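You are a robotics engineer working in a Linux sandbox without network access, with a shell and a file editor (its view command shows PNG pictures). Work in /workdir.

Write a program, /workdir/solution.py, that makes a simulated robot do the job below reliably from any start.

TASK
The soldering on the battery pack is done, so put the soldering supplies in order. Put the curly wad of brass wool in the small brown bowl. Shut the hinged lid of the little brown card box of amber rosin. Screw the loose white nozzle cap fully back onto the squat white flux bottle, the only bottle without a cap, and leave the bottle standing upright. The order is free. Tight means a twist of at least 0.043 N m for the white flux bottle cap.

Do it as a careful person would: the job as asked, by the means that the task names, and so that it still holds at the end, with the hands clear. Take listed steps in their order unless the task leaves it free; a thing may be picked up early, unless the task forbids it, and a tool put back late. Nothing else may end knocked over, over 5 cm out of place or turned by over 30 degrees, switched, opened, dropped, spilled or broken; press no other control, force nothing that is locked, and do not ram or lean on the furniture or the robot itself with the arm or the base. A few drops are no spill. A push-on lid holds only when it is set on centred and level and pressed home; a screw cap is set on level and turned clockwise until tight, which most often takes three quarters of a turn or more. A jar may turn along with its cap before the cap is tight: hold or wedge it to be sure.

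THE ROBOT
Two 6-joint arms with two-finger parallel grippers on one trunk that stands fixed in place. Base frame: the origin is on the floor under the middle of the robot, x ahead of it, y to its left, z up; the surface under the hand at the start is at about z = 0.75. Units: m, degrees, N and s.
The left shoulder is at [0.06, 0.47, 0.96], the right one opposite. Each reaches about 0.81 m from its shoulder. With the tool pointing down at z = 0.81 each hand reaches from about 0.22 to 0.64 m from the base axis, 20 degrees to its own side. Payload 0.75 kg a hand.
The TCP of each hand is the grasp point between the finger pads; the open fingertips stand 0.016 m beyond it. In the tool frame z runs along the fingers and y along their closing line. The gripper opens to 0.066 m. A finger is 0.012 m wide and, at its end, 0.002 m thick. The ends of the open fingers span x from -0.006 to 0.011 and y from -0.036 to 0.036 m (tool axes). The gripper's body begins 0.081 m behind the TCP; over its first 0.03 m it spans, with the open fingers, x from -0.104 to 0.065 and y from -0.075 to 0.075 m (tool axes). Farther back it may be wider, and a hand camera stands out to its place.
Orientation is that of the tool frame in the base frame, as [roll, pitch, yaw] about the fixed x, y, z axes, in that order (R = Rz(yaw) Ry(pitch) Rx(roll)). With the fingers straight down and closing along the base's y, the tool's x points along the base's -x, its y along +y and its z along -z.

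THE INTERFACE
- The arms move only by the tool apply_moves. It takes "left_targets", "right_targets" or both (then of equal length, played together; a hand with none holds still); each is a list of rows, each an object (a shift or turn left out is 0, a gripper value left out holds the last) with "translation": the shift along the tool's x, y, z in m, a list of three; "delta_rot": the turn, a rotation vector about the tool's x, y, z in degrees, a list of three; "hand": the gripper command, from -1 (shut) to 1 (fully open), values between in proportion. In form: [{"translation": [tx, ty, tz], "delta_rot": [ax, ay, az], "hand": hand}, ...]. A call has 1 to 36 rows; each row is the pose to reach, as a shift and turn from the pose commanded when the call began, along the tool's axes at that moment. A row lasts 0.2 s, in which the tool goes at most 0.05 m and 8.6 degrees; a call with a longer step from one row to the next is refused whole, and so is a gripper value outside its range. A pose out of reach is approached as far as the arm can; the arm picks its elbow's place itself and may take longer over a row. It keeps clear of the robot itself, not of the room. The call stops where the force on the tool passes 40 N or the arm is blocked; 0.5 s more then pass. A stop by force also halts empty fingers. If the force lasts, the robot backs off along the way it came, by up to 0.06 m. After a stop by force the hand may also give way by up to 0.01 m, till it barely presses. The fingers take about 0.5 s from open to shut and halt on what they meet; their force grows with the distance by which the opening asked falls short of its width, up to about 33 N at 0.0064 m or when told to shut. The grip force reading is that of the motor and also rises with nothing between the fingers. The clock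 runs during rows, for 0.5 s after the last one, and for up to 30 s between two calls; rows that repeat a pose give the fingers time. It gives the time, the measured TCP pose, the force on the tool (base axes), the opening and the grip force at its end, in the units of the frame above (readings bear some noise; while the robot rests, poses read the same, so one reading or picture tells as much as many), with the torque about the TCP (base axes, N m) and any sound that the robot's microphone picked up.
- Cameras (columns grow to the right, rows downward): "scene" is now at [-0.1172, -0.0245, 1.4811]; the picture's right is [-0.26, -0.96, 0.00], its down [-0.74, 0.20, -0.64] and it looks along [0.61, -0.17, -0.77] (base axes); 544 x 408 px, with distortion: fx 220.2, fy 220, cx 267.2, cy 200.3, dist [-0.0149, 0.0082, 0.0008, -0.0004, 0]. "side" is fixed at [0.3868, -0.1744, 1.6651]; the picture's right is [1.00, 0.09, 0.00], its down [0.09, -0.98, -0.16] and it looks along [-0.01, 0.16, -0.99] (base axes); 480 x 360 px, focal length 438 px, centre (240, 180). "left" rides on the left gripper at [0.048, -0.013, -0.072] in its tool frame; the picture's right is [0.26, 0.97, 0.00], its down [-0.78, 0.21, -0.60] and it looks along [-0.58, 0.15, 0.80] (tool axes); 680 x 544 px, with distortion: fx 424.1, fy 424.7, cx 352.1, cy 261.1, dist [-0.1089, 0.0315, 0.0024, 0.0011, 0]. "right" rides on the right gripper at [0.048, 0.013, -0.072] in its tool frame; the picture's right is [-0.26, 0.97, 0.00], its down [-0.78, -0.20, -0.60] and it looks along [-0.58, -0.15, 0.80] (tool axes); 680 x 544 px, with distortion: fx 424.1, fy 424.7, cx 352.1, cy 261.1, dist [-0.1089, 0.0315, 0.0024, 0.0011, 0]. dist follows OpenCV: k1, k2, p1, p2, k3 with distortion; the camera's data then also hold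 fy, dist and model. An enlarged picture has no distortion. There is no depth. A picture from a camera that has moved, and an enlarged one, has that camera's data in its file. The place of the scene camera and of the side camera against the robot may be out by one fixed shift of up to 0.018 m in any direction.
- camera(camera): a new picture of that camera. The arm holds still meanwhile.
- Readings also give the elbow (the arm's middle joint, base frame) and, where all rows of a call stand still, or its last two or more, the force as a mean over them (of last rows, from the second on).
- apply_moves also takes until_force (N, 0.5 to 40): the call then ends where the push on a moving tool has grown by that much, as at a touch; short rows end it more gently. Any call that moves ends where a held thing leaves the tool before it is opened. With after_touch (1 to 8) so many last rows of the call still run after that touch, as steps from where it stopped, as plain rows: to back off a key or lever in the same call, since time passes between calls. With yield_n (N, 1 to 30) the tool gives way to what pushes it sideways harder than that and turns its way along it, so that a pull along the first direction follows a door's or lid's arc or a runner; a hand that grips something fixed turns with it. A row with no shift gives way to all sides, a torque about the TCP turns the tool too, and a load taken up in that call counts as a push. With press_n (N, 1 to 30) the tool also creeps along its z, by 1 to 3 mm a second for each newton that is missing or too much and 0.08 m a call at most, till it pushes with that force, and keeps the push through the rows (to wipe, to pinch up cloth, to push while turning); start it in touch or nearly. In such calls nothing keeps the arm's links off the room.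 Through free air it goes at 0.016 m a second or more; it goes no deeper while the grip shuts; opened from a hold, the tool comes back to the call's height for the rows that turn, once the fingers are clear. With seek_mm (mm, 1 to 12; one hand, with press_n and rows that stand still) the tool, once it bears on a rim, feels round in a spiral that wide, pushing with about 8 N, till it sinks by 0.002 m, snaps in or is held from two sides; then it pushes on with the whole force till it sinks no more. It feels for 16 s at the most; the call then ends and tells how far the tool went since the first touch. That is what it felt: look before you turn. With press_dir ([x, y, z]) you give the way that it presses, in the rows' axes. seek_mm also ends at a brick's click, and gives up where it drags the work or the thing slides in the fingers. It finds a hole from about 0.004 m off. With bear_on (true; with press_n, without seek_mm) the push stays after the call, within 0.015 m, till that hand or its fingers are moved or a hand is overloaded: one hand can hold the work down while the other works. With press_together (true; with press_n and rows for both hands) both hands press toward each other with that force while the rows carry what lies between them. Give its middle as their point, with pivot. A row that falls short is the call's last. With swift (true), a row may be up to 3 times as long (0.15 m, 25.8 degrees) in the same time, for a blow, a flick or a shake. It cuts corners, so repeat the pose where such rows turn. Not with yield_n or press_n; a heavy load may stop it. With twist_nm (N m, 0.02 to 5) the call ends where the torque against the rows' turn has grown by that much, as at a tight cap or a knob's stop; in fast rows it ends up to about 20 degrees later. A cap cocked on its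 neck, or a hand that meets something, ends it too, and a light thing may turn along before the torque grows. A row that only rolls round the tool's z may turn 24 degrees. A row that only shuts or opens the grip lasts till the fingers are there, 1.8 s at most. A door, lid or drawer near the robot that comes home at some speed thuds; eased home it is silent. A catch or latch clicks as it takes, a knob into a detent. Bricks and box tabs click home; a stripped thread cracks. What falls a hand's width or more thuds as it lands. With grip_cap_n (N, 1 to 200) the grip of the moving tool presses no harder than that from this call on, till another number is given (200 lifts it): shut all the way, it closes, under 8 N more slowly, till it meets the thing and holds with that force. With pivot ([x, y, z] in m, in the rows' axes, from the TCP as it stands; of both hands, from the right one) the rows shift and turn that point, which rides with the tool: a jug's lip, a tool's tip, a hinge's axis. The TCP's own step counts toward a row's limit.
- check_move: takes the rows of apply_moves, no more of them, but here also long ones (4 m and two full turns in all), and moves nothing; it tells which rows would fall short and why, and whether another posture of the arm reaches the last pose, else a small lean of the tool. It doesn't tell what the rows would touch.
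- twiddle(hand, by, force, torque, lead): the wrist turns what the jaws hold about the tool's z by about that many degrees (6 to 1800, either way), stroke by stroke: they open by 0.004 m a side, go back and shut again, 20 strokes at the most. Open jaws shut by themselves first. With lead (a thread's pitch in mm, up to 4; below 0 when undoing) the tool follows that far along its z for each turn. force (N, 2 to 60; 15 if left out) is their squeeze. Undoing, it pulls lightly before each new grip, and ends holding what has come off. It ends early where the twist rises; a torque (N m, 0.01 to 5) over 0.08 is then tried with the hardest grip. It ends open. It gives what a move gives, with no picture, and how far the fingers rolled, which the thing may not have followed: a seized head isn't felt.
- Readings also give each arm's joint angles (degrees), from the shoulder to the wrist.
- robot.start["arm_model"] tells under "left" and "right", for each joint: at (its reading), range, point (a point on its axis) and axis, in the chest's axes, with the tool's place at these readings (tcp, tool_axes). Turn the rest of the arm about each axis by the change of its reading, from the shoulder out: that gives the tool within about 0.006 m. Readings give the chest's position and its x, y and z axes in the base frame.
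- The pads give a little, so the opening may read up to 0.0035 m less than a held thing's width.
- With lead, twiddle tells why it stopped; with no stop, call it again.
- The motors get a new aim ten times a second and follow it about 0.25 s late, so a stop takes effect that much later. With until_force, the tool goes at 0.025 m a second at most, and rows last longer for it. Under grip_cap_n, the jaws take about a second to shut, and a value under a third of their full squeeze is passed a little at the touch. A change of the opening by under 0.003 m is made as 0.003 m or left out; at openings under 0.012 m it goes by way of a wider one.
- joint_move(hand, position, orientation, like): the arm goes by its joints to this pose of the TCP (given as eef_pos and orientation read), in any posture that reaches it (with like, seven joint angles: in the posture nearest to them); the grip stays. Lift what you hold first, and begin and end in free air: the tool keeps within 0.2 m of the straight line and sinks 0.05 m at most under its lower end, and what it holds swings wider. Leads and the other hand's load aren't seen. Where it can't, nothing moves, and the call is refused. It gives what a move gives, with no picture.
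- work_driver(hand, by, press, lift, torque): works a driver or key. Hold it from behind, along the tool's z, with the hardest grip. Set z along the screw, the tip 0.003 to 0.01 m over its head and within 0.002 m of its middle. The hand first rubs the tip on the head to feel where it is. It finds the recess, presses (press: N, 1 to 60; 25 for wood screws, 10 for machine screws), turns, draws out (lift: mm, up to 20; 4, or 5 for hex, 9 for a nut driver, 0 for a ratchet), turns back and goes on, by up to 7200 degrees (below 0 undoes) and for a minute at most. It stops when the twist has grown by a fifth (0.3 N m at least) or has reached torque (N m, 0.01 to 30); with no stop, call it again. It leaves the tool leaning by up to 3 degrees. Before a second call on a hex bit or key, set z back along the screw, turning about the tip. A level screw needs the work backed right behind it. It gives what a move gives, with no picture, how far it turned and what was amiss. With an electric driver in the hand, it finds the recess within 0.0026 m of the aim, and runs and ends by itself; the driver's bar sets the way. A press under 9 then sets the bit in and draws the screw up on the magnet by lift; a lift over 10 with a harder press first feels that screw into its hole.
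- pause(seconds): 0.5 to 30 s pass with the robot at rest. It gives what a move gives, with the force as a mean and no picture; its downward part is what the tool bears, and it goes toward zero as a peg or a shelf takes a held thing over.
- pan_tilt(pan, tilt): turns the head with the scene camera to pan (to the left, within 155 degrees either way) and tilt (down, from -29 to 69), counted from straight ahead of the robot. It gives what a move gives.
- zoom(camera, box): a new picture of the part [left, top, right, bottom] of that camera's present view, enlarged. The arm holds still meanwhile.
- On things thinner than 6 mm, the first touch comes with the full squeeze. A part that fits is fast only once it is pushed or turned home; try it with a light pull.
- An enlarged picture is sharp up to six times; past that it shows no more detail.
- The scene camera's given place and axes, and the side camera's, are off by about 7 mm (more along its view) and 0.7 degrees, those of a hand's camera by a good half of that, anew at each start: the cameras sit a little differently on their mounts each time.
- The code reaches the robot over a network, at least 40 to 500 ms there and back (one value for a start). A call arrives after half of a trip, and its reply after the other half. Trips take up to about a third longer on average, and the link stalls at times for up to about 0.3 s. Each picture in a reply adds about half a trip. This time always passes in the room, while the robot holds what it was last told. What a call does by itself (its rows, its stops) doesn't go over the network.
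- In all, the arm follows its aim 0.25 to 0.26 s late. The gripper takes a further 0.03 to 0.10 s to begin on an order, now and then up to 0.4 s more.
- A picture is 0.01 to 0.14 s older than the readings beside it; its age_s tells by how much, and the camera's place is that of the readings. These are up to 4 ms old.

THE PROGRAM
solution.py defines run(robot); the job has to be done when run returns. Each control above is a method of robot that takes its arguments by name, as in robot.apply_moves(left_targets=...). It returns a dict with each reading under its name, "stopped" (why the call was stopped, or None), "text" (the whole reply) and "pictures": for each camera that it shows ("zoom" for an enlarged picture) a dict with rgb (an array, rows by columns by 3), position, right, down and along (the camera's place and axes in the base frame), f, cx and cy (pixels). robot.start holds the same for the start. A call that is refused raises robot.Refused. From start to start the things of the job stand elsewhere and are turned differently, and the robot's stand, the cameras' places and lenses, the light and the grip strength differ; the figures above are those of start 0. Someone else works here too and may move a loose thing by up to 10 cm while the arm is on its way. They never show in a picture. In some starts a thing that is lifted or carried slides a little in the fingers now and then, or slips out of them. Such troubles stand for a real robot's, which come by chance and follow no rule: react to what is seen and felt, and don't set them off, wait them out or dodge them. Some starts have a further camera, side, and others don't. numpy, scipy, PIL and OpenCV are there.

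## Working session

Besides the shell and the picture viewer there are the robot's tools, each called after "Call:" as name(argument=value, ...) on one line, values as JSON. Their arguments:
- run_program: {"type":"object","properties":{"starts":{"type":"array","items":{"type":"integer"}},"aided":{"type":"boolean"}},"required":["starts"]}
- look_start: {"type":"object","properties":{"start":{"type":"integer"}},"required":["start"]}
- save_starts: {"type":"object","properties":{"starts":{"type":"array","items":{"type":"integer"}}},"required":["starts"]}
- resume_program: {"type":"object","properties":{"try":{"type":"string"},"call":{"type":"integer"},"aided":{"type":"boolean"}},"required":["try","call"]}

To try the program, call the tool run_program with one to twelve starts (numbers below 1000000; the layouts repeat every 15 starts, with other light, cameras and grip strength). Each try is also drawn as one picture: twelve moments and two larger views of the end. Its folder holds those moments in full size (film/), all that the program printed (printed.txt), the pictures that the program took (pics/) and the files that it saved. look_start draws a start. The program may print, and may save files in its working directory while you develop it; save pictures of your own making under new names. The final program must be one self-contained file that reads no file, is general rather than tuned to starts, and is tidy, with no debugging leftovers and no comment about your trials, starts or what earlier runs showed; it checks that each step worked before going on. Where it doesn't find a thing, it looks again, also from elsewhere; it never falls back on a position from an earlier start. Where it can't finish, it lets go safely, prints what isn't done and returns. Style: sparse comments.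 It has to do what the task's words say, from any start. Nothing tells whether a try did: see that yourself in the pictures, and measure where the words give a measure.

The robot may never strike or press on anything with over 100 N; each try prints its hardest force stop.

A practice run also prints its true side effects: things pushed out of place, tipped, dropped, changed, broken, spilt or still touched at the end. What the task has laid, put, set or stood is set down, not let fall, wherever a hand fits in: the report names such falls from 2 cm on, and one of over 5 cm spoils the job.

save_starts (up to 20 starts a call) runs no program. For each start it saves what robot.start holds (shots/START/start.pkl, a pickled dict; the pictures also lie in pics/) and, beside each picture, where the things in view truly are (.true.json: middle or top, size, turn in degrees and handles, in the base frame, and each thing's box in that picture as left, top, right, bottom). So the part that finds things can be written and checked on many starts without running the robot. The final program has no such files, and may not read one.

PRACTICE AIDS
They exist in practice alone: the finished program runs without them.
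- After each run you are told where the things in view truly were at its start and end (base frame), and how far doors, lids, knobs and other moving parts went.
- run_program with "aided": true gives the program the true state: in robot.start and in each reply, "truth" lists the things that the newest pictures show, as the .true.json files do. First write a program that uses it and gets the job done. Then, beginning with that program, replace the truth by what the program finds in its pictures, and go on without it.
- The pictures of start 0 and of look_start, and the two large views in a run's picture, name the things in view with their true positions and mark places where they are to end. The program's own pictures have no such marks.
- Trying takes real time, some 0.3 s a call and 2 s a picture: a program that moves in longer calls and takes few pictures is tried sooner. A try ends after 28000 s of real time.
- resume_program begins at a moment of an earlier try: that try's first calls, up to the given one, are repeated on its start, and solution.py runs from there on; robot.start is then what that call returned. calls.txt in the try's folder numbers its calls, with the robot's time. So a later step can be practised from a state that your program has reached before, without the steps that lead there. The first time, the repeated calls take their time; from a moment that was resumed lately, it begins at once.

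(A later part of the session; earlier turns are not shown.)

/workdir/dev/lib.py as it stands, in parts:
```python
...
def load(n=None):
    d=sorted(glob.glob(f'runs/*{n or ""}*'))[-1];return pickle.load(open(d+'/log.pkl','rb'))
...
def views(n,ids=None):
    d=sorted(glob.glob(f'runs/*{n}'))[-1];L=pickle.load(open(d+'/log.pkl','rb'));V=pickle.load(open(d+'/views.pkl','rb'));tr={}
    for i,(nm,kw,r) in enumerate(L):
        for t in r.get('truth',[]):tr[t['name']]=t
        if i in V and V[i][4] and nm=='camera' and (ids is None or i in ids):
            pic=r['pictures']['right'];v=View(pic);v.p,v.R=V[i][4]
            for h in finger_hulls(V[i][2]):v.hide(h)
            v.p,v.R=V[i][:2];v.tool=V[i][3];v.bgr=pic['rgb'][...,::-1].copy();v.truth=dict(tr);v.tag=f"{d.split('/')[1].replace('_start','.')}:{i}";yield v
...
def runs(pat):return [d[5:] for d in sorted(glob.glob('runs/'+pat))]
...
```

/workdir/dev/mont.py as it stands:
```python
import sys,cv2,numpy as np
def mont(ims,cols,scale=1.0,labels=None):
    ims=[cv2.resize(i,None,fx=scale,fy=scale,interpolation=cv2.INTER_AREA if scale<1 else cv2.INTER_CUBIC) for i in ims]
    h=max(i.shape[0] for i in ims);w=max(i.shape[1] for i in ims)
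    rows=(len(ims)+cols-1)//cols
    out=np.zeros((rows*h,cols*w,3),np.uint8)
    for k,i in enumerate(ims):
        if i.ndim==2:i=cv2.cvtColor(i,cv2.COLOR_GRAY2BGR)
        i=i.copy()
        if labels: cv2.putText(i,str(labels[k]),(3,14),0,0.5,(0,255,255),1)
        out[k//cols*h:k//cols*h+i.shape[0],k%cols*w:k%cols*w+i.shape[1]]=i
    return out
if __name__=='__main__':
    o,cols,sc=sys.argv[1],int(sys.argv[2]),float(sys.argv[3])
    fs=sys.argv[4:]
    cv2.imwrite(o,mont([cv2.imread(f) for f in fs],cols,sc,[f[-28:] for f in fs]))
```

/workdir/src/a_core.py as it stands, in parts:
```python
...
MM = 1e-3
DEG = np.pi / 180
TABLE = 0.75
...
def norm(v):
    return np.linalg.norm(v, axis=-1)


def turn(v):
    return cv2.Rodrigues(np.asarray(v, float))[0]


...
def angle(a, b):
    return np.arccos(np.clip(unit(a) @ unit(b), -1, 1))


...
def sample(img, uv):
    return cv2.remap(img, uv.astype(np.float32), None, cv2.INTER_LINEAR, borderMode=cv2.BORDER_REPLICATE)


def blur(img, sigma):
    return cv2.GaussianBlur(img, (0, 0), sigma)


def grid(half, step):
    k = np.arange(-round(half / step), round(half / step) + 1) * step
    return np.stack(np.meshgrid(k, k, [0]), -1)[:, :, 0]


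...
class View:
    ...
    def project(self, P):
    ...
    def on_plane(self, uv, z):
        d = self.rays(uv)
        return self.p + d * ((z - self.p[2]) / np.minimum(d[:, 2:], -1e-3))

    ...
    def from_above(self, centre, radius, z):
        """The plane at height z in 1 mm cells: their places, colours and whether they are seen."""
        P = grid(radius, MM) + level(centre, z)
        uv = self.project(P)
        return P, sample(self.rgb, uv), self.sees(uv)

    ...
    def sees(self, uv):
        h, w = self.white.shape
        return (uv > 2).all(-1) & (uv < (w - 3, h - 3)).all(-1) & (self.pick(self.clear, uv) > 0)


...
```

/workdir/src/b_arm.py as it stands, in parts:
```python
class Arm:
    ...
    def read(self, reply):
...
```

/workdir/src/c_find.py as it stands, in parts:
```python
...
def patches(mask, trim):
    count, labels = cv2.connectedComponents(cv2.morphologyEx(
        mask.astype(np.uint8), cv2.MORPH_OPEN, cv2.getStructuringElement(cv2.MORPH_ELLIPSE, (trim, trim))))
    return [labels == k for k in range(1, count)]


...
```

```bash
cd /workdir; cut -c1-220 runs/020_start6/dbg.txt | sed -n '135,200p'; grep -E "^\[(2[0-9]|3[0-9]|4[0-9])\]" runs/020_start13/dbg.txt | grep -v body | cut -c1-200;  grep -E "^\[(1[0-9]|2[0-9]|3[0-9]|4[0-9])\]" runs/019_start6/dbg.txt | grep -v body | cut -c1-200
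```

```text
[179] saved
[179] best 0.18 [36.98 35.38 56.63  1.85 87.73  2.94]
[183] body 1. 1. 750.58
[183] sight cap 0.22 [ 584.65 -115.88  750.23] [-0.14  0.45] [[0.59, -0.115, 0.768], -90.0, 0]
[183] body 1. 1. 750.46
[183] sight bottle 0.22 [596.84 -55.19 750.12] [12.05 61.14] [[0.603, -0.054, 0.785], 94.0, 0]
[183] best 0.16 [41.81 11.29 94.6   1.89 73.79  4.07]
[186] spot [ 467.52 -155.12  750.  ] 97.71938
[186] best 0.46 [36.88 44.63 70.93  1.82 28.13 -0.79]
[189] body 0.98 1. 749.49
[189] sight bottle 0.03 [597.68 -55.95 749.86] [ 0.83 -0.76] [[0.603, -0.054, 0.785], 94.0, 0]
[191] body 0.82 1. 749.98
[191] sight bottle 0.03 [599.27 -54.84 750.09] [1.59 1.11] [[0.603, -0.054, 0.785], 94.0, 0]
[193] settled [-0.27  0.44  0.64]
[194] body 0.92 1. 750.48
[194] sight bottle 0.03 [599.94 -54.07 750.24] [0.67 0.77] [[0.603, -0.054, 0.785], 94.0, 0]
[196] clasp p [594.08 -58.88 794.41] q5 -0.59 lead [ 0.02 -1.66 -0.43  0.18 -0.26 -0.15] F [3.1, 1.5, 1.2] Mz -0.03 w 0.0477 12.3 
[196] best 0.67 [36.82 54.67 57.61  1.46 31.35 -0.61]
[199] hold [20.2  -0.05 40.07] [-34.18   0.05 -45.98] 0.88 [[0.473, -0.152, 0.799], 63.0, 1]
[200] down p [ 460.88 -155.34  794.06] q5 93.8 lead [ 0.05 -0.26 -0.25 -1.1  -0.54  1.19] F [-6.6, -6.3, 6.3] Mz -0.28 w 0.0477 13.3 
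[204] body 1. 0.74 749.08
[204] sight bottle 0.03 [ 467.41 -153.72  749.63] [-1.07  0.57] [[0.472, -0.153, 0.785], 63.0, 0]
[204] best 0.16 [38.14 11.13 94.97  1.79 73.98  3.84]
[207] spot [ 504.86 -232.88  750.  ] 31.359694
[207] best 0.62 [ 27.66  49.78  62.06  20.08  49.77 -46.48]
[210] body 1. 1. 751.52
[210] sight cap 0.03 [ 586.32 -116.82  750.4 ] [ 1.66 -0.94] [[0.59, -0.115, 0.768], -90.0, 0]
[212] body 0.99 1. 749.85
[212] sight cap 0.03 [ 584.96 -117.78  749.8 ] [-1.36 -0.95] [[0.59, -0.115, 0.768], -90.0, 0]
[213] settled [-0.5  -0.67 -0.13]
[214] body 0.96 1. 750.26
[214] sight cap 0.03 [ 583.53 -119.01  749.92] [-1.43 -1.24] [[0.59, -0.115, 0.768], -90.0, 0]
[216] clasp p [ 581.36 -123.49  768.81] q5 -45.93 lead [-0.01 -1.7  -0.18  0.15 -0.32 -0.15] F [3.2, 0.9, -0.2] Mz 0.07 w 0.0204 12. 
[216] best 1.24 [ 28.63  53.42  53.52  18.77  54.24 -43.91]
[219] hold [ 3.52 -0.01 19.56] [-21.64   0.34 -53.05] 0.98 [[0.515, -0.227, 0.786], -96.0, 0]
[220] down p [ 507.35 -232.03  783.86] q5 -60.3 lead [-0.17  1.48 -0.64 -0.22 -0.54 -0.03] F [-15.9, -5.0, 20.6] Mz 0.1 w 0.0202 11.4 
[224] body 1. 1. 749.44
[224] sight cap 0.03 [ 510.83 -228.18  749.82] [ 0.9  -0.05] [[0.519, -0.223, 0.768], -96.0, 0]
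[224] best 0.76 [  27.47   41.39   73.7     2.45   64.17 -121.65]
[228] body 1. 1. 750.9
[228] sight cap 0.03 [ 513.44 -226.71  750.37] [2.61 1.47] [[0.519, -0.223, 0.768], -96.0, 0]
[230] body 0.92 1. 750.5
[230] sight cap 0.03 [ 513.82 -225.96  750.25] [0.38 0.75] [[0.519, -0.223, 0.768], -96.0, 0]
[231] settled [-0.06 -0.85 -0.42]
[232] body 0.86 1. 750.07
[232] sight cap 0.03 [ 513.39 -226.72  750.09] [-0.43 -0.76] [[0.519, -0.223, 0.768], -96.0, 0]
[234] clasp p [ 513.53 -226.1   769.  ] q5 -121.64 lead [ 0.05 -1.68 -0.37 -0.1  -0.16  0.2 ] F [-6.4, -1.6, 0.8] Mz 0.03 w 0.0206 12.3 
[239] hold [-0.33 -0.09 18.99] [  0.32  -0.02 -57.29] 0.82 [[0.505, -0.14, 0.852], -46.0, 0]
[241] body 0.97 0.71 749.69
[241] sight bottle 0.03 [ 469.1  -155.87  749.89] [ 1.7  -2.16] [[0.472, -0.153, 0.785], 63.0, 0]
[243] body 0.98 0.65 750.14
[243] sight bottle 0.03 [ 469.24 -156.01  750.07] [ 0.13 -0.14] [[0.472, -0.153, 0.785], 63.0, 0]
[245] hover [0.06 0.23 1.76] [[0.473, -0.153, 0.84], -46.0, 0] [[0.472, -0.153, 0.785], 63.0, 0]
[247] seat [-1.51 -1.23 62.94] [[0.472, -0.154, 0.831], -46.0, 1] [[0.471, -0.154, 0.785], 63.0, 1]
[247] st p [ 468.18 -157.08  831.92] q5 -161.73 lead [-0.02 -0.04 -0.4   0.12  0.   -0.16] F [-15.5, -11.5, 3.5] Mz -0.02 w 0.0199 31.1 
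[247] saved
[248] -141 [ 468.29 -157.18  831.43] ld [0.83 0.47 0.15] Fz 14.1 Mz 0.01 [[0.472, -0.154, 0.831], -66.0, 1] [[0.471, -0.154, 0.785], 63.0, 1]
[249] -122 [ 468.39 -157.06  831.34] ld [0.85 0.41 0.34] Fz 14.6 Mz 0.07 [[0.472, -0.154, 0.831], -86.0, 1] [[0.471, -0.154, 0.785], 63.0, 0]
[250] -102 [ 468.38 -157.17  831.03] ld [0.81 0.44 0.39] Fz 16.7 Mz 0.06 [[0.472, -0.154, 0.83], -105.0, 1] [[0.471, -0.154, 0.785], 63.0, 0]
[251] -82 [ 468.38 -157.17  830.84] ld [0.79 0.43 0.07] Fz 17. Mz 0.04 [[0.472, -0.154, 0.83], -125.0, 1] [[0.471, -0.154, 0.785], 63.0, 0]
[252] -63 [ 468.77 -157.06  830.44] ld [0.74 0.43 0.54] Fz 16.3 Mz 0.06 [[0.472, -0.154, 0.83], -145.0, 1] [[0.471, -0.154, 0.785], 63.0, 0]
[253] -43 [ 468.57 -157.17  830.25] ld [0.71 0.45 0.18] Fz 12.5 Mz -0.01 [[0.472, -0.154, 0.83], -164.0, 1] [[0.471, -0.154, 0.785], 63.0, 0]
[254] -24 [ 468.65 -157.28  830.02] ld [0.67 0.49 0.65] Fz 15.1 Mz 0.13 [[0.472, -0.154, 0.83], 176.0, 1] [[0.471, -0.154, 0.785], 62.0, 0]
[255] -4 [ 468.36 -157.28  829.74] ld [0.65 0.45 0.39] Fz 14.7 Mz 0.07 [[0.472, -0.154, 0.829], 157.0, 0] [[0.471, -0.154, 0.785], 62.0, 0]
[256] 15 [ 468.35 -157.19  829.44] ld [0.59 0.5  0.36] Fz 15.8 Mz 0.09 [[0.472, -0.154, 0.829], 137.0, 0] [[0.471, -0.154, 0.785], 62.0, 0]
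[257] 34 [ 468.15 -157.19  829.34] ld [0.66 0.36 0.43] Fz 13.2 Mz 0.03 [[0.472, -0.154, 0.829], 117.0, 0] [[0.471, -0.154, 0.785], 62.0, 0]
[20] sight bottle 0.06 [562.9  -54.55 749.7 ] [-3.07  1.02] [[0.567, -0.058, 0.785], 58.0, 0]
[20] STEP stow_wool
[20] saved
[20] best 0.13 [39.46 26.02 71.62  3.06 81.1   4.13]
[23] sight cap 0.22 [ 532.3  -108.28  750.32] [-1.48  0.43] [[0.54, -0.115, 0.768], -90.0, 0]
[23] sight bottle 0.22 [558.29 -52.18 750.09] [24.51 56.54] [[0.567, -0.058, 0.785], 58.0, 0]
[23] sight wool 0.22 [469.78 -85.72 758.  ] [-64.  23.] [[0.479, -0.089, 0.758], 162.0, 0]
[23] sight bowl 0.22 [ 559.78 -193.72  750.  ] [ 26. -85.] [[0.569, -0.199, 0.764], -89.0, 0]
[23] best 3.12 [ 43.2   45.21  60.83  -9.02  70.17 -99.63]
[26] sight wool 0.03 [469.78 -88.22 758.  ] [ 0.  -2.5] [[0.479, -0.089, 0.758], 162.0, 0]
[30] settled [0.07 0.43 0.87] [[0.479, -0.089, 0.758], 162.0, 0]
[32] clasp p [467.63 -72.31 770.51] q5 -96.07 lead [ 0.03 -1.52 -0.13 -0.06 -0.21 -0.  ] F [-3.6, -4.4, 0.5] Mz 0. w 0.0109 8.3 
[32] best 0.16 [  31.66   48.44   60.99   -5.19   62.71 -126.21]
[33] TROUBLE the arm stopped: stopped in row 3 (right hand): the held thing left the tool; the commanded pose is now the measured one
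[34] letgo p [460.8  -77.5  811.83] q5 -96.88 lead [ 0.   -0.01 -0.01  0.    0.02 -0.  ] F [5.8, 5.7, 0.7] Mz -0.04 w 0.0 10.2 
[37] STEP stow_wool
[37] saved
[37] best 0.13 [39.51 25.98 71.61  3.38 81.12  3.75]
[41] sight cap 0.22 [ 532.49 -110.31  750.23] [ 0.19 -2.03] [[0.54, -0.115, 0.768], -90.0, 0]
[41] sight bottle 0.22 [558.23 -53.52 750.03] [25.93 54.76] [[0.567, -0.058, 0.785], 58.0, 0]
[41] sight wool 0.22 [480.73 -91.68 758.  ] [-51.57  16.61] [[0.491, -0.094, 0.758], 179.0, 0]
[41] sight bowl 0.22 [ 559.3  -194.28  750.  ] [ 27. -86.] [[0.569, -0.199, 0.764], -89.0, 0]
[41] best 2.95 [47.73 45.49 62.04 -2.3  68.74 69.22]
[44] sight wool 0.03 [481.73 -90.68 758.  ] [1. 1.] [[0.491, -0.094, 0.758], 179.0, 0]
[48] settled [-0.11  0.32  1.52] [[0.491, -0.094, 0.758], 179.0, 0]
[12] sight bottle 0.22 [596.59 -51.5  750.13] [96.59 48.5 ] [[0.603, -0.054, 0.785], 94.0, 0]
[12] sight cap 0.22 [ 584.38 -111.48  750.24] [ 84.38 -11.48] [[0.59, -0.115, 0.768], -90.0, 0]
[12] sight wool 0.22 [509.5 -29.5 758. ] [ 9.5 70.5] [[0.518, -0.029, 0.758], -110.0, 0]
[12] sight bowl 0.22 [ 560. -257.  750.] [  60. -157.] [[0.563, -0.26, 0.764], 160.0, 0]
[12] sight box 0.22 False False [[0.5, 0.07, 0.757], -90.0, 0]
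[12] best 0.4 [53.   30.64 69.85  0.89 69.12  4.56]
[15] sight box 0.22 [490.5  67.5 750. ] [-9.5 17.5] [[0.5, 0.07, 0.757], -90.0, 0]
[15] missing []
[15] STEP stow_wool
[15] saved
[15] best 3.02 [45.25 38.91 79.81  0.91 42.86  2.41]
[18] sight wool 0.03 [511.  -31.5 758. ] [ 1.5 -2. ] [[0.518, -0.029, 0.758], -110.0, 0]
[23] settled [-1.03  0.02 -1.33] [[0.518, -0.029, 0.758], -110.0, 0]
[25] clasp p [499.25 -29.61 772.05] q5 1.1 lead [-0.01 -1.53 -0.13 -0.07 -0.29 -0.06] F [0.5, 0.6, -0.9] Mz 0.02 w 0.0128 8.8 
[25] best 0.33 [44.34 52.23 55.05  1.62 54.39  1.09]
[26] TROUBLE the arm stopped: stopped in row 4 (right hand): the held thing left the tool; the commanded pose is now the measured one
[27] letgo p [500.87 -27.3  802.74] q5 1.07 lead [ 0.01 -0.02  0.04 -0.   -0.02  0.01] F [-11.0, -10.7, 0.9] Mz -0.04 w 0.0 0.1 
[30] STEP stow_wool
[30] saved
[30] best 2.96 [  44.17   47.75   58.79   -6.49   50.09 -160.02]
[35] sight wool 0.03 [515. -19. 758.] [ 4.  12.5] [[0.519, -0.015, 0.758], -93.0, 0]
[38] settled [-0.67 -0.93 -0.58] [[0.519, -0.015, 0.758], -93.0, 0]
[40] clasp p [505.7  -13.39 766.45] q5 -154.94 lead [ 0.01 -1.8  -0.36 -0.03 -0.1   0.2 ] F [-0.3, -1.4, -1.2] Mz 0.06 w 0.0227 8.6 
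[40] best 0.4 [  47.31   53.36   55.48   -8.36   48.39 -156.15]
[43] sight bowl 0.03 False False [[0.584, -0.343, 0.764], 173.0, 0]
[43] sight bowl 0.13 False False [[0.584, -0.343, 0.764], 173.0, 0]
[43] best 0.16 [26.94 15.98 88.13  1.63 75.47  4.99]
[47] sight bowl 0.22 False False [[0.584, -0.343, 0.764], 173.0, 0]
[47] best 0.42 [ 25.79  17.35  85.53  -0.63  46.75 154.92]
```

```bash
cd /workdir; cat > dev/t9.py <<'E'
exec(open('dev/lib.py').read())
ims=[];tags=[]
for r in runs('02*')+runs('019*'):
    best=None
    for v in views(r):
        t=v.truth.get('brass wool wad')
        if not t or t['centre'][2]>.762:continue
        c=np.array(t['centre']);R=turn(t['yaw']*DEG*Z)
        P=grid(.055,.4*MM)@R.T+c;uv=v.project(P)
        s=v.sees(v.project(grid(.035,5*MM)+c)).mean()
        if s<.9:continue
        k=angle(v.p-c,Z)/DEG/30+norm(v.p-c)*5
        if best is None or k<best[0]:best=(k,sample(v.bgr,uv),v.tag+' %d'%(angle(v.p-c,Z)/DEG),t)
    if best:ims.append(best[1]);tags.append(best[2]);print(best[2],best[3])
cv2.imwrite('view/a.png',mont(ims,4,1.2,tags))
E
python3 dev/t9.py | cut -c1-200
```

```text
020.10:30 23 {'name': 'brass wool wad', 'centre': [0.476, 0.005, 0.758], 'size': [0.056, 0.067, 0.016], 'yaw': 93.0, 'tilt': 0, 'foot_top_z': [0.75, 0.766]}
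020.11:16 16 {'name': 'brass wool wad', 'centre': [0.502, -0.107, 0.758], 'size': [0.056, 0.067, 0.016], 'yaw': -178.0, 'tilt': 0, 'foot_top_z': [0.75, 0.766]}
020.12:26 18 {'name': 'brass wool wad', 'centre': [0.434, -0.117, 0.758], 'size': [0.056, 0.067, 0.016], 'yaw': -90.0, 'tilt': 0, 'foot_top_z': [0.75, 0.766]}
020.13:26 17 {'name': 'brass wool wad', 'centre': [0.479, -0.089, 0.758], 'size': [0.056, 0.067, 0.016], 'yaw': 162.0, 'tilt': 0, 'foot_top_z': [0.75, 0.766]}
020.14:23 22 {'name': 'brass wool wad', 'centre': [0.51, -0.103, 0.758], 'size': [0.056, 0.067, 0.016], 'yaw': 13.0, 'tilt': 0, 'foot_top_z': [0.75, 0.766]}
020.6:99 7 {'name': 'brass wool wad', 'centre': [0.462, 0.026, 0.755], 'size': [0.056, 0.067, 0.016], 'yaw': 124.0, 'tilt': 164, 'foot_top_z': [0.737, 0.773]}
020.9:40 45 {'name': 'brass wool wad', 'centre': [0.493, -0.053, 0.758], 'size': [0.056, 0.067, 0.016], 'yaw': -61.0, 'tilt': 0, 'foot_top_z': [0.75, 0.766]}
019.1:15 30 {'name': 'brass wool wad', 'centre': [0.482, -0.034, 0.758], 'size': [0.056, 0.067, 0.016], 'yaw': 9.0, 'tilt': 0, 'foot_top_z': [0.75, 0.766]}
019.3:18 44 {'name': 'brass wool wad', 'centre': [0.469, -0.04, 0.758], 'size': [0.056, 0.067, 0.016], 'yaw': -77.0, 'tilt': 0, 'foot_top_z': [0.75, 0.766]}
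019.5:18 40 {'name': 'brass wool wad', 'centre': [0.445, -0.048, 0.758], 'size': [0.056, 0.067, 0.016], 'yaw': -156.0, 'tilt': 0, 'foot_top_z': [0.75, 0.766]}
019.6:35 12 {'name': 'brass wool wad', 'centre': [0.519, -0.015, 0.758], 'size': [0.056, 0.067, 0.016], 'yaw': -93.0, 'tilt': 0, 'foot_top_z': [0.75, 0.766]}
019.8:18 31 {'name': 'brass wool wad', 'centre': [0.477, -0.113, 0.758], 'size': [0.056, 0.067, 0.016], 'yaw': 171.0, 'tilt': 0, 'foot_top_z': [0.75, 0.766]}
```

View /workdir/view/a.png

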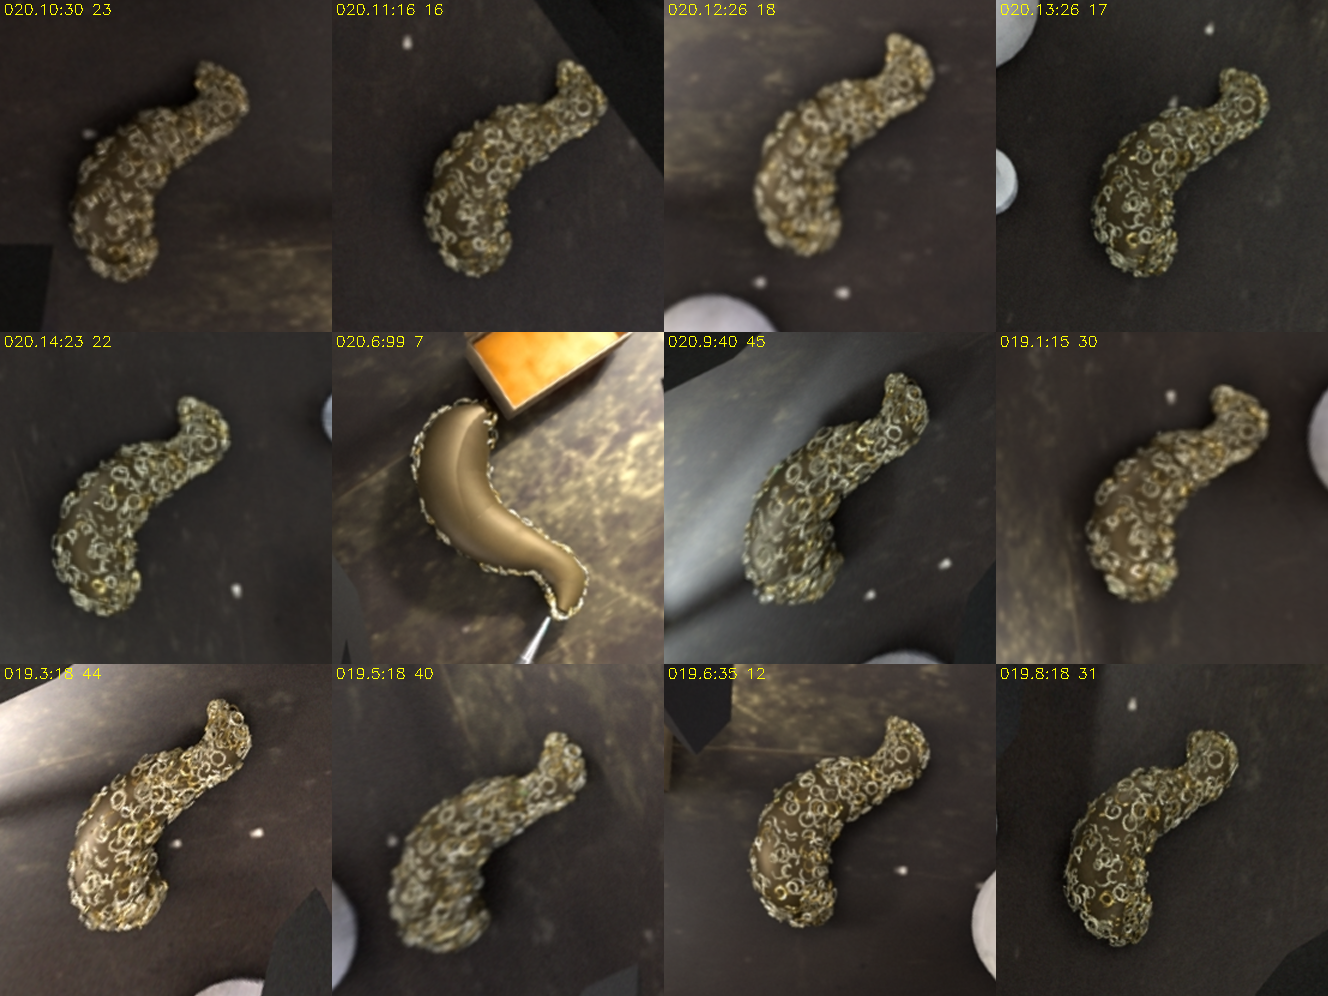

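```bash
cd /workdir; nproc; cat > dev/t10.py <<'E'
exec(open('dev/lib.py').read())
from multiprocessing import Pool
cv2.setNumThreads(1)
WOOL = np.array([(18.5, -29.5, 4.3), (20.5, -21.5, 7.5), (11, -14.5, 7.2), (0, -9.5, 10), (-10.5, -1, 12), (-15.5, 12.5, 12.7), (-13.5, 24.5, 9.3)]) * MM
def spine(): return np.vstack([np.linspace(a,b,6) for a,b in zip(WOOL,WOOL[1:])])
KS=[]
for flip,yaw in product((0,1),range(0,360,10)):
    R=turn(yaw*DEG*Z)@turn(flip*np.pi*X);S=spine()
    d=(norm((grid(.05,2*MM)@R)[:,:,None,:2]-S[:,:2])-S[:,2]).min(2)
    KS.append((flip,yaw,np.clip(-d/2/MM,0,1).astype(np.float32),(np.clip(d/2/MM,0,1)*(d<8*MM)).astype(np.float32)))
def fw(view,centre,radius,z=TABLE+.008):
    P, rgb, seen = view.from_above(centre, radius + 0.045, z)
    if seen.mean()<.02:return None
    grey, soft = rgb.mean(2), blur(rgb, 1.2)
    curl = blur(np.minimum(abs(grey - cv2.medianBlur(grey, 5)) / (blur(grey, 3) + 10), 0.3), 2)
    yellow = (soft[..., 1] - soft[..., 2] - 0.5 * abs(soft[..., 0] - 1.1 * soft[..., 1])) / (soft.mean(2) + 10)
    y=np.clip(yellow - np.median(yellow[seen]), 0, 0.3)
    fs=[y,np.sqrt(curl*np.minimum(y,.17)),np.sqrt((curl+.02)*y),y+2*curl]
    s=seen[::2,::2].astype(np.float32);P=P[::2,::2];o=[]
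    for f in fs:
        f=f[::2,::2];M=np.dstack([s,s*f,s*f*f]).astype(np.float32);best=(0,)
        for flip,yaw,ki,ko in KS:
            a,b=(cv2.filter2D(M,-1,k/k.sum(),borderType=cv2.BORDER_CONSTANT) for k in(ki,ko))
            sh=np.minimum(a[...,0],b[...,0]);a/=np.maximum(a[...,:1],.1);b/=np.maximum(b[...,:1],.1)
            m=(a+b)/2;d=a[...,1]-b[...,1]
            sc=d/2/np.sqrt(np.maximum(m[...,2]-m[...,1]**2,0)+.01**2)*np.clip(sh/.75,0,1)
            k=np.unravel_index(sc.argmax(),sc.shape)
            if sc[k]>best[0]:best=(sc[k],P[k],flip,yaw,d[k],sh[k])
        o.append(best)
    return o
def job(r):
    out=[]
    for v in views(r):
        t=v.truth.get('brass wool wad')
        if not t:continue
        c=np.array(t['centre']);vis=v.sees(v.project(grid(.03,5*MM)+c)).mean()
        if c[2]>.78 or (v.p[2]<.9 and (vis<.5 or c[2]>.766)):continue
        cc=v.on_plane([(340,260)],TABLE)[0] if vis<.5 else c+(.05,.05,0)
        if norm(cc-(.52,-.08,.75))>.3:continue
        o=fw(v,cc,.15,c[2] if vis>.5 else TABLE+.008)
        if o:out.append((v.tag,vis,t,o))
    return out
if __name__=='__main__':
    t0=time.time();R=sum(Pool().map(job,runs('02*')+runs('019*'),1),[]);pickle.dump(R,open('/tmp/w.pkl','wb'));print(len(R),time.time()-t0)
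E
python3 dev/t10.py; cat > dev/t11.py <<'E'
import pickle,numpy as np
R=pickle.load(open('/tmp/w.pkl','rb'))
for k in range(4):
    good=[];bad=[];ud=[];bowl=[]
    for tag,vis,t,o in R:
        b=o[k]
        if len(b)<2:continue
        near=np.linalg.norm((b[1]-t['centre'])[:2])<.022
        ok=near and (t['tilt']>25 or (b[2]==0 and abs((b[3]-t['yaw']+180)%360-180)<20))
        (bad if not ok else ud if t['tilt']>90 else bowl if t['centre'][2]>.766 else good).append((round(float(b[0]),2),tag,round(float(vis),1),'N' if near else ''))
    print(k,'good',len(good),np.percentile([g[0] for g in good],[10,50]),sorted(g for g in good if g[2]>.8)[:5]);print('  bowl',len(bowl),sorted(g for g in bowl if g[2]>.8)[:4]);print('  ud',[(a,b) for a,b,*_ in ud]);print('  bad',len(bad),sorted(bad)[::-1][:12]);print('  badvis',sorted(b for b in bad if b[2]>.8)[::-1][:10])
E
python3 dev/t11.py | tr -d "'"
```

```text
2
Still running in the background as job /tmp/bash_jobs.1000/d08cf5b6892b (pid 4036).
```

```bash
cat /tmp/bash_jobs.1000/d08cf5b6892b/stdout /tmp/bash_jobs.1000/d08cf5b6892b/stderr
```

```text
2
489 928.3210747241974
0 good 75 [0.708 0.82 ] [(0.57, 020.6:239, 0.9, N), (0.64, 020.6:271, 0.9, N), (0.7, 020.6:69, 1.0, N), (0.72, 019.6:130, 0.9, N), (0.74, 020.6:139, 0.9, N)]
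  bowl 81 [(0.67, 020.13:167, 1.0, N), (0.69, 020.14:62, 1.0, N), (0.71, 020.9:70, 1.0, N), (0.72, 020.14:55, 1.0, N)]
  ud [(0.71, 020.6:84), (0.76, 020.6:88), (0.75, 020.6:96), (0.74, 020.6:99), (0.75, 020.6:105), (0.73, 020.6:109)]
  bad 327 [(0.85, 019.3:239, 0.0, ), (0.84, 019.1:197, 0.0, ), (0.83, 020.9:225, 0.0, ), (0.83, 020.6:102, 1.0, ), (0.83, 019.5:172, 0.0, ), (0.83, 019.1:201, 0.0, ), (0.83, 019.1:199, 0.0, ), (0.82, 020.9:37, 1.0, ), (0.82, 020.6:135, 0.2, ), (0.82, 019.8:121, 0.0, ), (0.82, 019.6:268, 0.8, ), (0.82, 019.6:15, 1.0, )]
  badvis [(0.83, 020.6:102, 1.0, ), (0.82, 020.9:37, 1.0, ), (0.82, 019.6:15, 1.0, ), (0.81, 020.6:66, 1.0, ), (0.81, 020.6:12, 1.0, ), (0.81, 019.6:12, 1.0, ), (0.79, 019.5:15, 1.0, ), (0.75, 020.6:173, 1.0, ), (0.75, 020.6:128, 1.0, ), (0.74, 020.6:156, 1.0, )]
1 good 97 [0.678 0.78 ] [(0.59, 020.6:239, 0.9, N), (0.65, 020.6:271, 0.9, N), (0.69, 019.6:101, 1.0, N), (0.69, 020.6:128, 1.0, N), (0.7, 019.6:124, 0.9, N)]
  bowl 82 [(0.66, 020.13:167, 1.0, N), (0.71, 019.1:63, 1.0, N), (0.71, 020.11:48, 1.0, N), (0.71, 020.14:55, 1.0, N)]
  ud [(0.69, 020.6:84), (0.49, 020.6:88), (0.56, 020.6:92), (0.49, 020.6:96), (0.49, 020.6:99), (0.53, 020.6:109)]
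  bad 304 [(0.79, 020.6:62, 0.7, N), (0.79, 020.13:80, 0.6, ), (0.79, 020.13:140, 0.6, ), (0.78, 020.6:27, 0.7, N), (0.78, 020.13:164, 0.6, N), (0.78, 020.13:115, 0.5, ), (0.78, 020.11:198, 0.6, N), (0.78, 019.3:257, 0.7, N), (0.75, 020.9:30, 0.7, N), (0.75, 020.14:110, 0.4, N), (0.74, 019.3:151, 0.3, N), (0.73, 020.9:88, 0.6, N)]
  badvis [(0.7, 020.6:102, 1.0, ), (0.69, 019.6:130, 0.9, N), (0.67, 020.12:63, 1.0, N), (0.64, 019.6:127, 1.0, N), (0.49, 020.6:105, 1.0, )]
2 good 89 [0.73 0.8 ] [(0.58, 020.6:239, 0.9, N), (0.65, 020.6:271, 0.9, N), (0.68, 020.6:128, 1.0, N), (0.71, 019.6:101, 1.0, N), (0.73, 019.6:124, 0.9, N)]
  bowl 83 [(0.67, 020.13:167, 1.0, N), (0.71, 020.12:63, 1.0, N), (0.72, 019.1:63, 1.0, N), (0.73, 020.11:48, 1.0, N)]
  ud [(0.67, 020.6:84), (0.52, 020.6:88)]
  bad 315 [(0.8, 019.3:257, 0.7, N), (0.79, 020.9:37, 1.0, ), (0.79, 019.5:227, 0.0, ), (0.79, 019.5:225, 0.0, ), (0.79, 019.5:207, 0.0, ), (0.79, 019.5:172, 0.0, ), (0.79, 019.1:165, 0.0, ), (0.79, 019.1:139, 0.0, ), (0.78, 020.13:80, 0.6, ), (0.78, 020.13:164, 0.6, N), (0.78, 020.13:115, 0.5, N), (0.78, 019.8:349, 0.0, )]
  badvis [(0.79, 020.9:37, 1.0, ), (0.76, 020.6:102, 1.0, ), (0.7, 019.6:130, 0.9, N), (0.67, 019.6:127, 1.0, ), (0.63, 020.6:92, 1.0, ), (0.54, 020.6:96, 1.0, ), (0.52, 020.6:105, 1.0, ), (0.51, 020.6:99, 1.0, )]
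3 good 81 [0.75 0.82] [(0.6, 020.6:239, 0.9, N), (0.66, 020.6:271, 0.9, N), (0.73, 019.6:101, 1.0, N), (0.73, 019.6:124, 0.9, N), (0.74, 020.6:69, 1.0, N)]
  bowl 83 [(0.7, 020.13:167, 1.0, N), (0.72, 019.1:63, 1.0, N), (0.72, 020.12:63, 1.0, N), (0.73, 020.11:48, 1.0, N)]
  ud [(0.7, 020.6:84)]
  bad 324 [(0.83, 020.9:225, 0.0, ), (0.83, 019.1:128, 0.0, ), (0.82, 019.3:239, 0.0, ), (0.82, 019.1:197, 0.0, ), (0.82, 019.1:165, 0.0, ), (0.82, 019.1:139, 0.0, ), (0.82, 019.1:114, 0.0, ), (0.81, 020.6:135, 0.2, ), (0.81, 020.13:94, 0.2, ), (0.81, 019.5:257, 0.0, ), (0.81, 019.5:227, 0.0, ), (0.81, 019.5:220, 0.0, )]
  badvis [(0.8, 020.6:102, 1.0, ), (0.8, 019.6:15, 1.0, ), (0.8, 019.5:12, 1.0, ), (0.79, 020.6:66, 1.0, ), (0.77, 019.6:12, 1.0, ), (0.76, 020.6:12, 1.0, ), (0.7, 020.6:128, 1.0, ), (0.7, 019.6:130, 0.9, N), (0.69, 019.6:127, 1.0, ), (0.67, 020.6:92, 1.0, )]
```

```bash
cd /workdir; for d in runs/018* runs/019* runs/020*; do echo -n "$d: "; awk '/STEP/{s=$3} s=="stow_wool" && /clasp|wool down|TROUBLE/{ if ($0~/TROUBLE/) printf "T(%s) ", substr($0,length($0)-70,18); else {for(i=1;i<=NF;i++) if($i=="w") printf "%s=%s ", $2, $(i+1)}}' $d/dbg.txt; echo; done
cat > dev/t12.py <<'E'
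exec(open('dev/lib.py').read())
from multiprocessing import Pool
cv2.setNumThreads(1)
def cands(view, centre, radius, z=TABLE + 0.008):
    P, rgb, seen = view.from_above(centre, radius + 0.045, z)
    if seen.mean() < 0.02:
        return []
    grey, soft = rgb.mean(2), blur(rgb, 1.5)
    curl = blur(np.minimum(abs(grey - cv2.medianBlur(grey, 5)) / (blur(grey, 3) + 10), 0.3), 2.5)
    yellow = (soft[..., 1] - soft[..., 2] - 0.5 * abs(soft[..., 0] - 1.1 * soft[..., 1])) / (soft.mean(2) + 10)
    yellow-=np.median(yellow[seen])
    brass = np.sqrt(curl * np.clip(yellow, 0, 0.17)) * seen
    peak = blur(brass, 5).max()
    rim = cv2.dilate(1 - seen.astype(np.uint8), np.ones((5, 5))) > 0
    found = []
    for kind,mask in [(('c',s),brass > max(s * peak, 0.03)) for s in (0.62, 0.72, 0.82)]+[(('s',s),yellow*seen>s) for s in(.08,.11,.14,.17,.2)]:
        for patch in patches(mask, 7):
            Q=P[patch][:, :2].astype(np.float32)
            c,reach = cv2.minEnclosingCircle(Q)
            if 850 < patch.sum() < 2900 and 0.026 < reach < 0.048 and (patch & rim).sum() < 25:
                found.append(dict(kind=kind,c=np.array(c),area=int(patch.sum()),reach=round(reach/MM),solid=round(patch.sum()*1e-6/cv2.contourArea(cv2.convexHull(Q)),2),
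                 thick=round(float(cv2.distanceTransform(patch.astype(np.uint8),cv2.DIST_L2,5).max()),1),brass=round(float(np.percentile(brass[patch],80)),3),y=round(float(yellow[patch].mean()),2),rgb=rgb[patch].mean(0).round()))
    return found
def job(r):
    out=[]
    for v in views(r):
        t=v.truth.get('brass wool wad')
        if not t:continue
        c=np.array(t['centre']);vis=v.sees(v.project(grid(.03,5*MM)+c)).mean()
        if c[2]>.78 or (v.p[2]<.9 and (vis<.5 or c[2]>.766)):continue
        cc=v.on_plane([(340,260)],TABLE)[0] if vis<.5 else c+(.05,.05,0)
        if norm(cc-(.52,-.08,.75))>.3:continue
        out.append((v.tag,vis,t,cands(v,cc,.22)))
        if t['tilt']>90:out.append((v.tag+'n',vis,t,cands(v,c,.03)))
    return out
if __name__=='__main__':
    t0=time.time();R=sum(Pool().map(job,runs('02*')+runs('019*'),1),[]);pickle.dump(R,open('/tmp/w2.pkl','wb'));print(len(R),time.time()-t0)
E
python3 dev/t12.py
```

```text
runs/018_start1: clasp=0.0161 wool=0.0161 
runs/018_start2: clasp=0.0187 wool=0.0187 
runs/018_start4: clasp=0.0 clasp=0.0171 wool=0.0169 
runs/018_start5: clasp=0.0179 wool=0.0179 
runs/018_start7: clasp=0.0184 wool=0.0184 
runs/019_start1: clasp=0.0179 wool=0.0166 
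runs/019_start3: clasp=0.0186 wool=0.0186 
runs/019_start5: clasp=0.0179 wool=0.0179 
runs/019_start6: clasp=0.0128 T(he held thing left) clasp=0.0227 T([72] TROUBLE there) 
runs/019_start8: clasp=0.0203 wool=0.0195 
runs/020_start10: clasp=0.0222 wool=0.021 
runs/020_start11: clasp=0.0184 wool=0.018 
runs/020_start12: clasp=0.0182 wool=0.0182 
runs/020_start13: clasp=0.0109 T(he held thing left) clasp=0.0004 clasp=0.0179 wool=0.0179 
runs/020_start14: clasp=0.0184 wool=0.0184 
runs/020_start6: clasp=0.0208 T([44] TROUBLE the b) clasp=0.0185 T(he held thing left) clasp=0.0223 T(he held thing left) 
runs/020_start9: clasp=0.019 wool=0.0184 
497 43.61698365211487
```

```bash
cd /workdir; cat > dev/t13.py <<'E'
import pickle,numpy as np,collections
R=pickle.load(open('/tmp/w2.pkl','rb'))
G=collections.defaultdict(list)
for tag,vis,t,o in R:
    for f in o:
        near=np.linalg.norm(f['c']-t['centre'][:2])<.025
        G[f['kind'][0],'ud' if near and t['tilt']>90 else 'ok' if near else 'false'].append((tag,f))
for k,v in G.items():
    print(k,len(v),{a:np.percentile([f[a] for _,f in v],[0,5,50,95,100]).round(2).tolist() for a in('area','reach','solid','thick','brass','y')})
f_=lambda f:' '.join(str(x.round(2) if hasattr(x,'round') else x) for x in f.values())
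for t,f in G['s','ud']+G['c','ud']:print(t,f_(f))
print()
for t,f in [a for a in G['s','false'] if a[1]['solid']<.82 and 34<=a[1]['reach']<=43 and 1050<a[1]['area']<1800 and 10<a[1]['thick']<15][:25]:print(t,f_(f))
print(collections.Counter(tuple((f['c']*20).round()/20) for t,f in G['c','false']).most_common(8))
E
python3 dev/t13.py | sed 's/np.float64//g'
```

```text
('s', 'false') 572 {'area': [852.0, 972.1, 1439.5, 2183.9, 2734.0], 'reach': [26.0, 27.0, 34.0, 44.0, 48.0], 'solid': [0.56, 0.68, 0.82, 1.01, 1.04], 'thick': [6.0, 8.8, 12.0, 20.2, 24.6], 'brass': [0.02, 0.04, 0.06, 0.09, 0.13], 'y': [0.08, 0.14, 0.19, 0.39, 0.73]}
('c', 'ok') 300 {'area': [858.0, 1184.65, 1921.0, 2410.6, 2574.0], 'reach': [26.0, 29.0, 42.0, 44.0, 47.0], 'solid': [0.68, 0.74, 0.82, 0.86, 0.92], 'thick': [7.2, 10.2, 13.4, 16.2, 18.2], 'brass': [0.1, 0.12, 0.15, 0.17, 0.18], 'y': [0.17, 0.18, 0.2, 0.22, 0.23]}
('s', 'ok') 350 {'area': [870.0, 1022.3, 1948.5, 2524.85, 2892.0], 'reach': [26.0, 31.0, 42.0, 45.0, 48.0], 'solid': [0.6, 0.7, 0.82, 0.91, 0.95], 'thick': [6.4, 8.29, 13.2, 16.2, 19.0], 'brass': [0.1, 0.11, 0.15, 0.17, 0.18], 'y': [0.17, 0.18, 0.2, 0.23, 0.27]}
('c', 'false') 74 {'area': [854.0, 938.0, 1866.0, 2484.75, 2604.0], 'reach': [27.0, 31.0, 40.0, 47.0, 48.0], 'solid': [0.51, 0.57, 0.67, 0.75, 0.78], 'thick': [6.4, 7.13, 9.4, 13.0, 14.0], 'brass': [0.07, 0.07, 0.09, 0.1, 0.11], 'y': [0.05, 0.14, 0.18, 0.25, 0.27]}
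('c', 'ud') 15 {'area': [869.0, 887.9, 1054.0, 2144.7, 2494.0], 'reach': [32.0, 32.7, 38.0, 43.9, 46.0], 'solid': [0.49, 0.51, 0.62, 0.71, 0.73], 'thick': [7.0, 7.0, 7.8, 9.58, 10.0], 'brass': [0.11, 0.11, 0.13, 0.14, 0.14], 'y': [0.1, 0.12, 0.14, 0.18, 0.18]}
('s', 'ud') 24 {'area': [886.0, 937.05, 1501.0, 2300.75, 2450.0], 'reach': [36.0, 36.0, 38.0, 40.85, 41.0], 'solid': [0.58, 0.61, 0.73, 0.79, 0.8], 'thick': [7.2, 8.4, 11.8, 13.0, 13.2], 'brass': [0.1, 0.1, 0.11, 0.13, 0.13], 'y': [0.13, 0.13, 0.16, 0.23, 0.23]}
020.6:88 ('s', 0.17) [0.46 0.03] 1654 40 0.77 12.0 0.13 0.21 [129. 110.  76.]
020.6:88 ('s', 0.2) [0.46 0.02] 1053 37 0.66 9.4 0.106 0.22 [130. 110.  74.]
020.6:88n ('s', 0.11) [0.46 0.03] 1592 39 0.77 12.0 0.115 0.15 [130. 110.  76.]
020.6:88n ('s', 0.14) [0.45 0.02] 960 37 0.62 8.6 0.101 0.16 [129. 108.  73.]
020.6:92 ('s', 0.14) [0.46 0.02] 1515 36 0.77 10.0 0.113 0.17 [115.  99.  74.]
020.6:96 ('s', 0.17) [0.46 0.03] 1675 39 0.79 12.0 0.13 0.22 [126. 107.  73.]
020.6:96 ('s', 0.2) [0.46 0.02] 1199 38 0.73 10.8 0.106 0.23 [130. 109.  73.]
020.6:96n ('s', 0.08) [0.46 0.03] 2450 41 0.68 13.2 0.105 0.13 [134. 117.  85.]
020.6:96n ('s', 0.11) [0.46 0.03] 1526 39 0.76 12.0 0.11 0.15 [128. 108.  74.]
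020.6:96n ('s', 0.14) [0.45 0.02] 933 36 0.66 8.4 0.097 0.16 [132. 110.  73.]
020.6:99 ('s', 0.17) [0.46 0.03] 1708 40 0.8 12.4 0.129 0.22 [130. 111.  76.]
020.6:99 ('s', 0.2) [0.46 0.03] 1194 38 0.71 11.2 0.11 0.23 [135. 113.  76.]
020.6:99n ('s', 0.08) [0.46 0.03] 2327 41 0.66 13.0 0.105 0.13 [139. 120.  87.]
020.6:99n ('s', 0.11) [0.46 0.03] 1454 38 0.75 11.6 0.106 0.15 [134. 113.  77.]
020.6:102n ('s', 0.11) [0.46 0.03] 1174 37 0.67 9.4 0.115 0.15 [100.  86.  62.]
020.6:105 ('s', 0.17) [0.46 0.03] 1632 39 0.78 12.2 0.127 0.21 [128. 108.  75.]
020.6:105 ('s', 0.2) [0.46 0.02] 1132 37 0.7 9.8 0.105 0.22 [130. 109.  73.]
020.6:105n ('s', 0.08) [0.46 0.02] 2152 40 0.74 13.0 0.109 0.13 [128. 110.  79.]
020.6:105n ('s', 0.11) [0.46 0.03] 1487 38 0.74 12.0 0.107 0.15 [129. 109.  75.]
020.6:105n ('s', 0.14) [0.45 0.02] 886 36 0.61 8.4 0.096 0.16 [130. 109.  73.]
020.6:109 ('s', 0.11) [0.46 0.02] 1616 39 0.73 12.0 0.114 0.16 [90. 76. 51.]
020.6:109 ('s', 0.14) [0.45 0.02] 1016 37 0.58 7.2 0.107 0.18 [81. 68. 44.]
020.6:109n ('s', 0.08) [0.46 0.03] 1843 40 0.79 12.2 0.107 0.14 [92. 78. 53.]
020.6:109n ('s', 0.11) [0.46 0.02] 1284 38 0.68 11.0 0.104 0.15 [89. 74. 49.]
020.6:84 ('c', 0.62) [0.45 0.01] 1057 37 0.7 8.0 0.142 0.18 [74. 65. 48.]
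020.6:84 ('c', 0.72) [0.45 0.02] 896 37 0.69 7.2 0.144 0.18 [76. 67. 50.]
020.6:84n ('c', 0.62) [0.45 0.02] 1011 37 0.7 7.8 0.128 0.13 [75. 66. 48.]
020.6:84n ('c', 0.72) [0.45 0.02] 869 36 0.69 7.0 0.13 0.14 [76. 67. 49.]
020.6:88 ('c', 0.62) [0.46 0.03] 1995 43 0.63 8.4 0.134 0.18 [112.  97.  71.]
020.6:88n ('c', 0.62) [0.46 0.03] 1305 42 0.52 8.4 0.118 0.13 [129. 110.  78.]
020.6:92 ('c', 0.62) [0.45 0.01] 975 38 0.65 7.8 0.144 0.14 [98. 88. 68.]
020.6:92n ('c', 0.62) [0.44 0.01] 908 37 0.62 7.8 0.121 0.1 [98. 87. 67.]
020.6:96 ('c', 0.72) [0.47 0.03] 1054 33 0.49 7.0 0.136 0.18 [106.  93.  68.]
020.6:96n ('c', 0.62) [0.46 0.03] 1666 42 0.57 7.6 0.115 0.13 [118. 102.  72.]
020.6:102 ('c', 0.62) [0.45 0.02] 1043 41 0.57 7.8 0.131 0.17 [90. 80. 61.]
020.6:102n ('c', 0.62) [0.45 0.02] 976 40 0.56 7.2 0.121 0.14 [89. 78. 59.]
020.6:105 ('c', 0.62) [0.45 0.03] 2494 46 0.56 8.2 0.127 0.17 [125. 109.  82.]
020.6:105n ('c', 0.62) [0.46 0.03] 1651 42 0.57 10.0 0.115 0.13 [119. 102.  72.]
020.6:109n ('c', 0.62) [0.45 0.02] 1090 32 0.73 9.4 0.108 0.13 [69. 59. 41.]

020.10:27 ('s', 0.08) [0.56 0.13] 1387 38 0.78 12.4 0.048 0.12 [99. 75. 53.]
020.10:60 ('s', 0.08) [0.56 0.13] 1321 38 0.78 12.0 0.045 0.12 [106.  80.  57.]
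020.10:63 ('s', 0.17) [0.41 0.08] 1557 34 0.6 11.0 0.084 0.19 [114. 100.  75.]
020.10:74 ('s', 0.08) [0.56 0.13] 1422 37 0.8 12.0 0.049 0.13 [98. 73. 50.]
020.10:97 ('s', 0.11) [0.55 0.13] 1551 41 0.75 11.4 0.039 0.15 [101.  74.  49.]
020.10:205 ('s', 0.14) [ 0.32 -0.03] 1461 42 0.81 11.6 0.08 0.24 [155. 137.  96.]
020.11:12 ('s', 0.08) [0.59 0.08] 1730 41 0.79 12.4 0.039 0.14 [108.  83.  56.]
020.11:12 ('s', 0.11) [0.59 0.08] 1460 40 0.77 11.0 0.039 0.15 [115.  88.  59.]
020.11:52 ('s', 0.08) [0.59 0.08] 1419 39 0.78 11.8 0.047 0.13 [125.  99.  71.]
020.11:58 ('s', 0.08) [0.6  0.08] 1367 37 0.8 12.0 0.049 0.14 [117.  92.  65.]
020.11:66 ('s', 0.08) [0.59 0.08] 1487 37 0.81 11.4 0.048 0.14 [113.  87.  59.]
020.11:66 ('s', 0.11) [0.59 0.08] 1249 35 0.77 10.6 0.048 0.15 [120.  92.  62.]
020.12:12 ('s', 0.08) [0.55 0.03] 1586 39 0.8 12.0 0.038 0.14 [124.  94.  65.]
020.12:12 ('s', 0.11) [0.55 0.03] 1353 38 0.78 11.0 0.038 0.15 [132.  99.  68.]
020.12:26 ('s', 0.08) [0.54 0.02] 1534 38 0.8 11.2 0.038 0.14 [130.  99.  69.]
020.12:26 ('s', 0.11) [0.55 0.02] 1291 36 0.77 11.0 0.038 0.15 [138. 104.  72.]
020.12:29 ('s', 0.11) [0.54 0.03] 1600 40 0.76 11.4 0.043 0.15 [119.  90.  61.]
020.13:12 ('s', 0.11) [0.54 0.08] 1676 40 0.79 12.2 0.045 0.17 [113.  91.  61.]
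020.13:12 ('s', 0.14) [0.54 0.08] 1398 39 0.76 11.4 0.045 0.18 [120.  96.  64.]
020.13:84 ('s', 0.08) [0.55 0.08] 1615 40 0.81 13.0 0.051 0.15 [103.  85.  60.]
020.13:84 ('s', 0.11) [0.55 0.08] 1418 39 0.78 12.2 0.051 0.16 [109.  89.  62.]
020.13:90 ('s', 0.11) [0.55 0.08] 1284 34 0.8 11.6 0.057 0.17 [109.  88.  60.]
020.13:94 ('s', 0.11) [0.54 0.08] 1687 40 0.79 12.2 0.044 0.17 [121.  97.  66.]
020.13:94 ('s', 0.14) [0.54 0.08] 1406 39 0.76 11.0 0.044 0.18 [129. 104.  69.]
020.13:98 ('s', 0.08) [0.55 0.08] 1560 37 0.81 11.8 0.054 0.16 [108.  88.  60.]
[(((0.4), (0.05)), 35), (((0.45), (0.05)), 19), (((0.4), (-0.0)), 8), (((0.3), (-0.1)), 6), (((0.35), (-0.1)), 2), (((0.45), (0.15)), 1), (((0.6), (0.15)), 1), (((0.35), (-0.25)), 1)]
```

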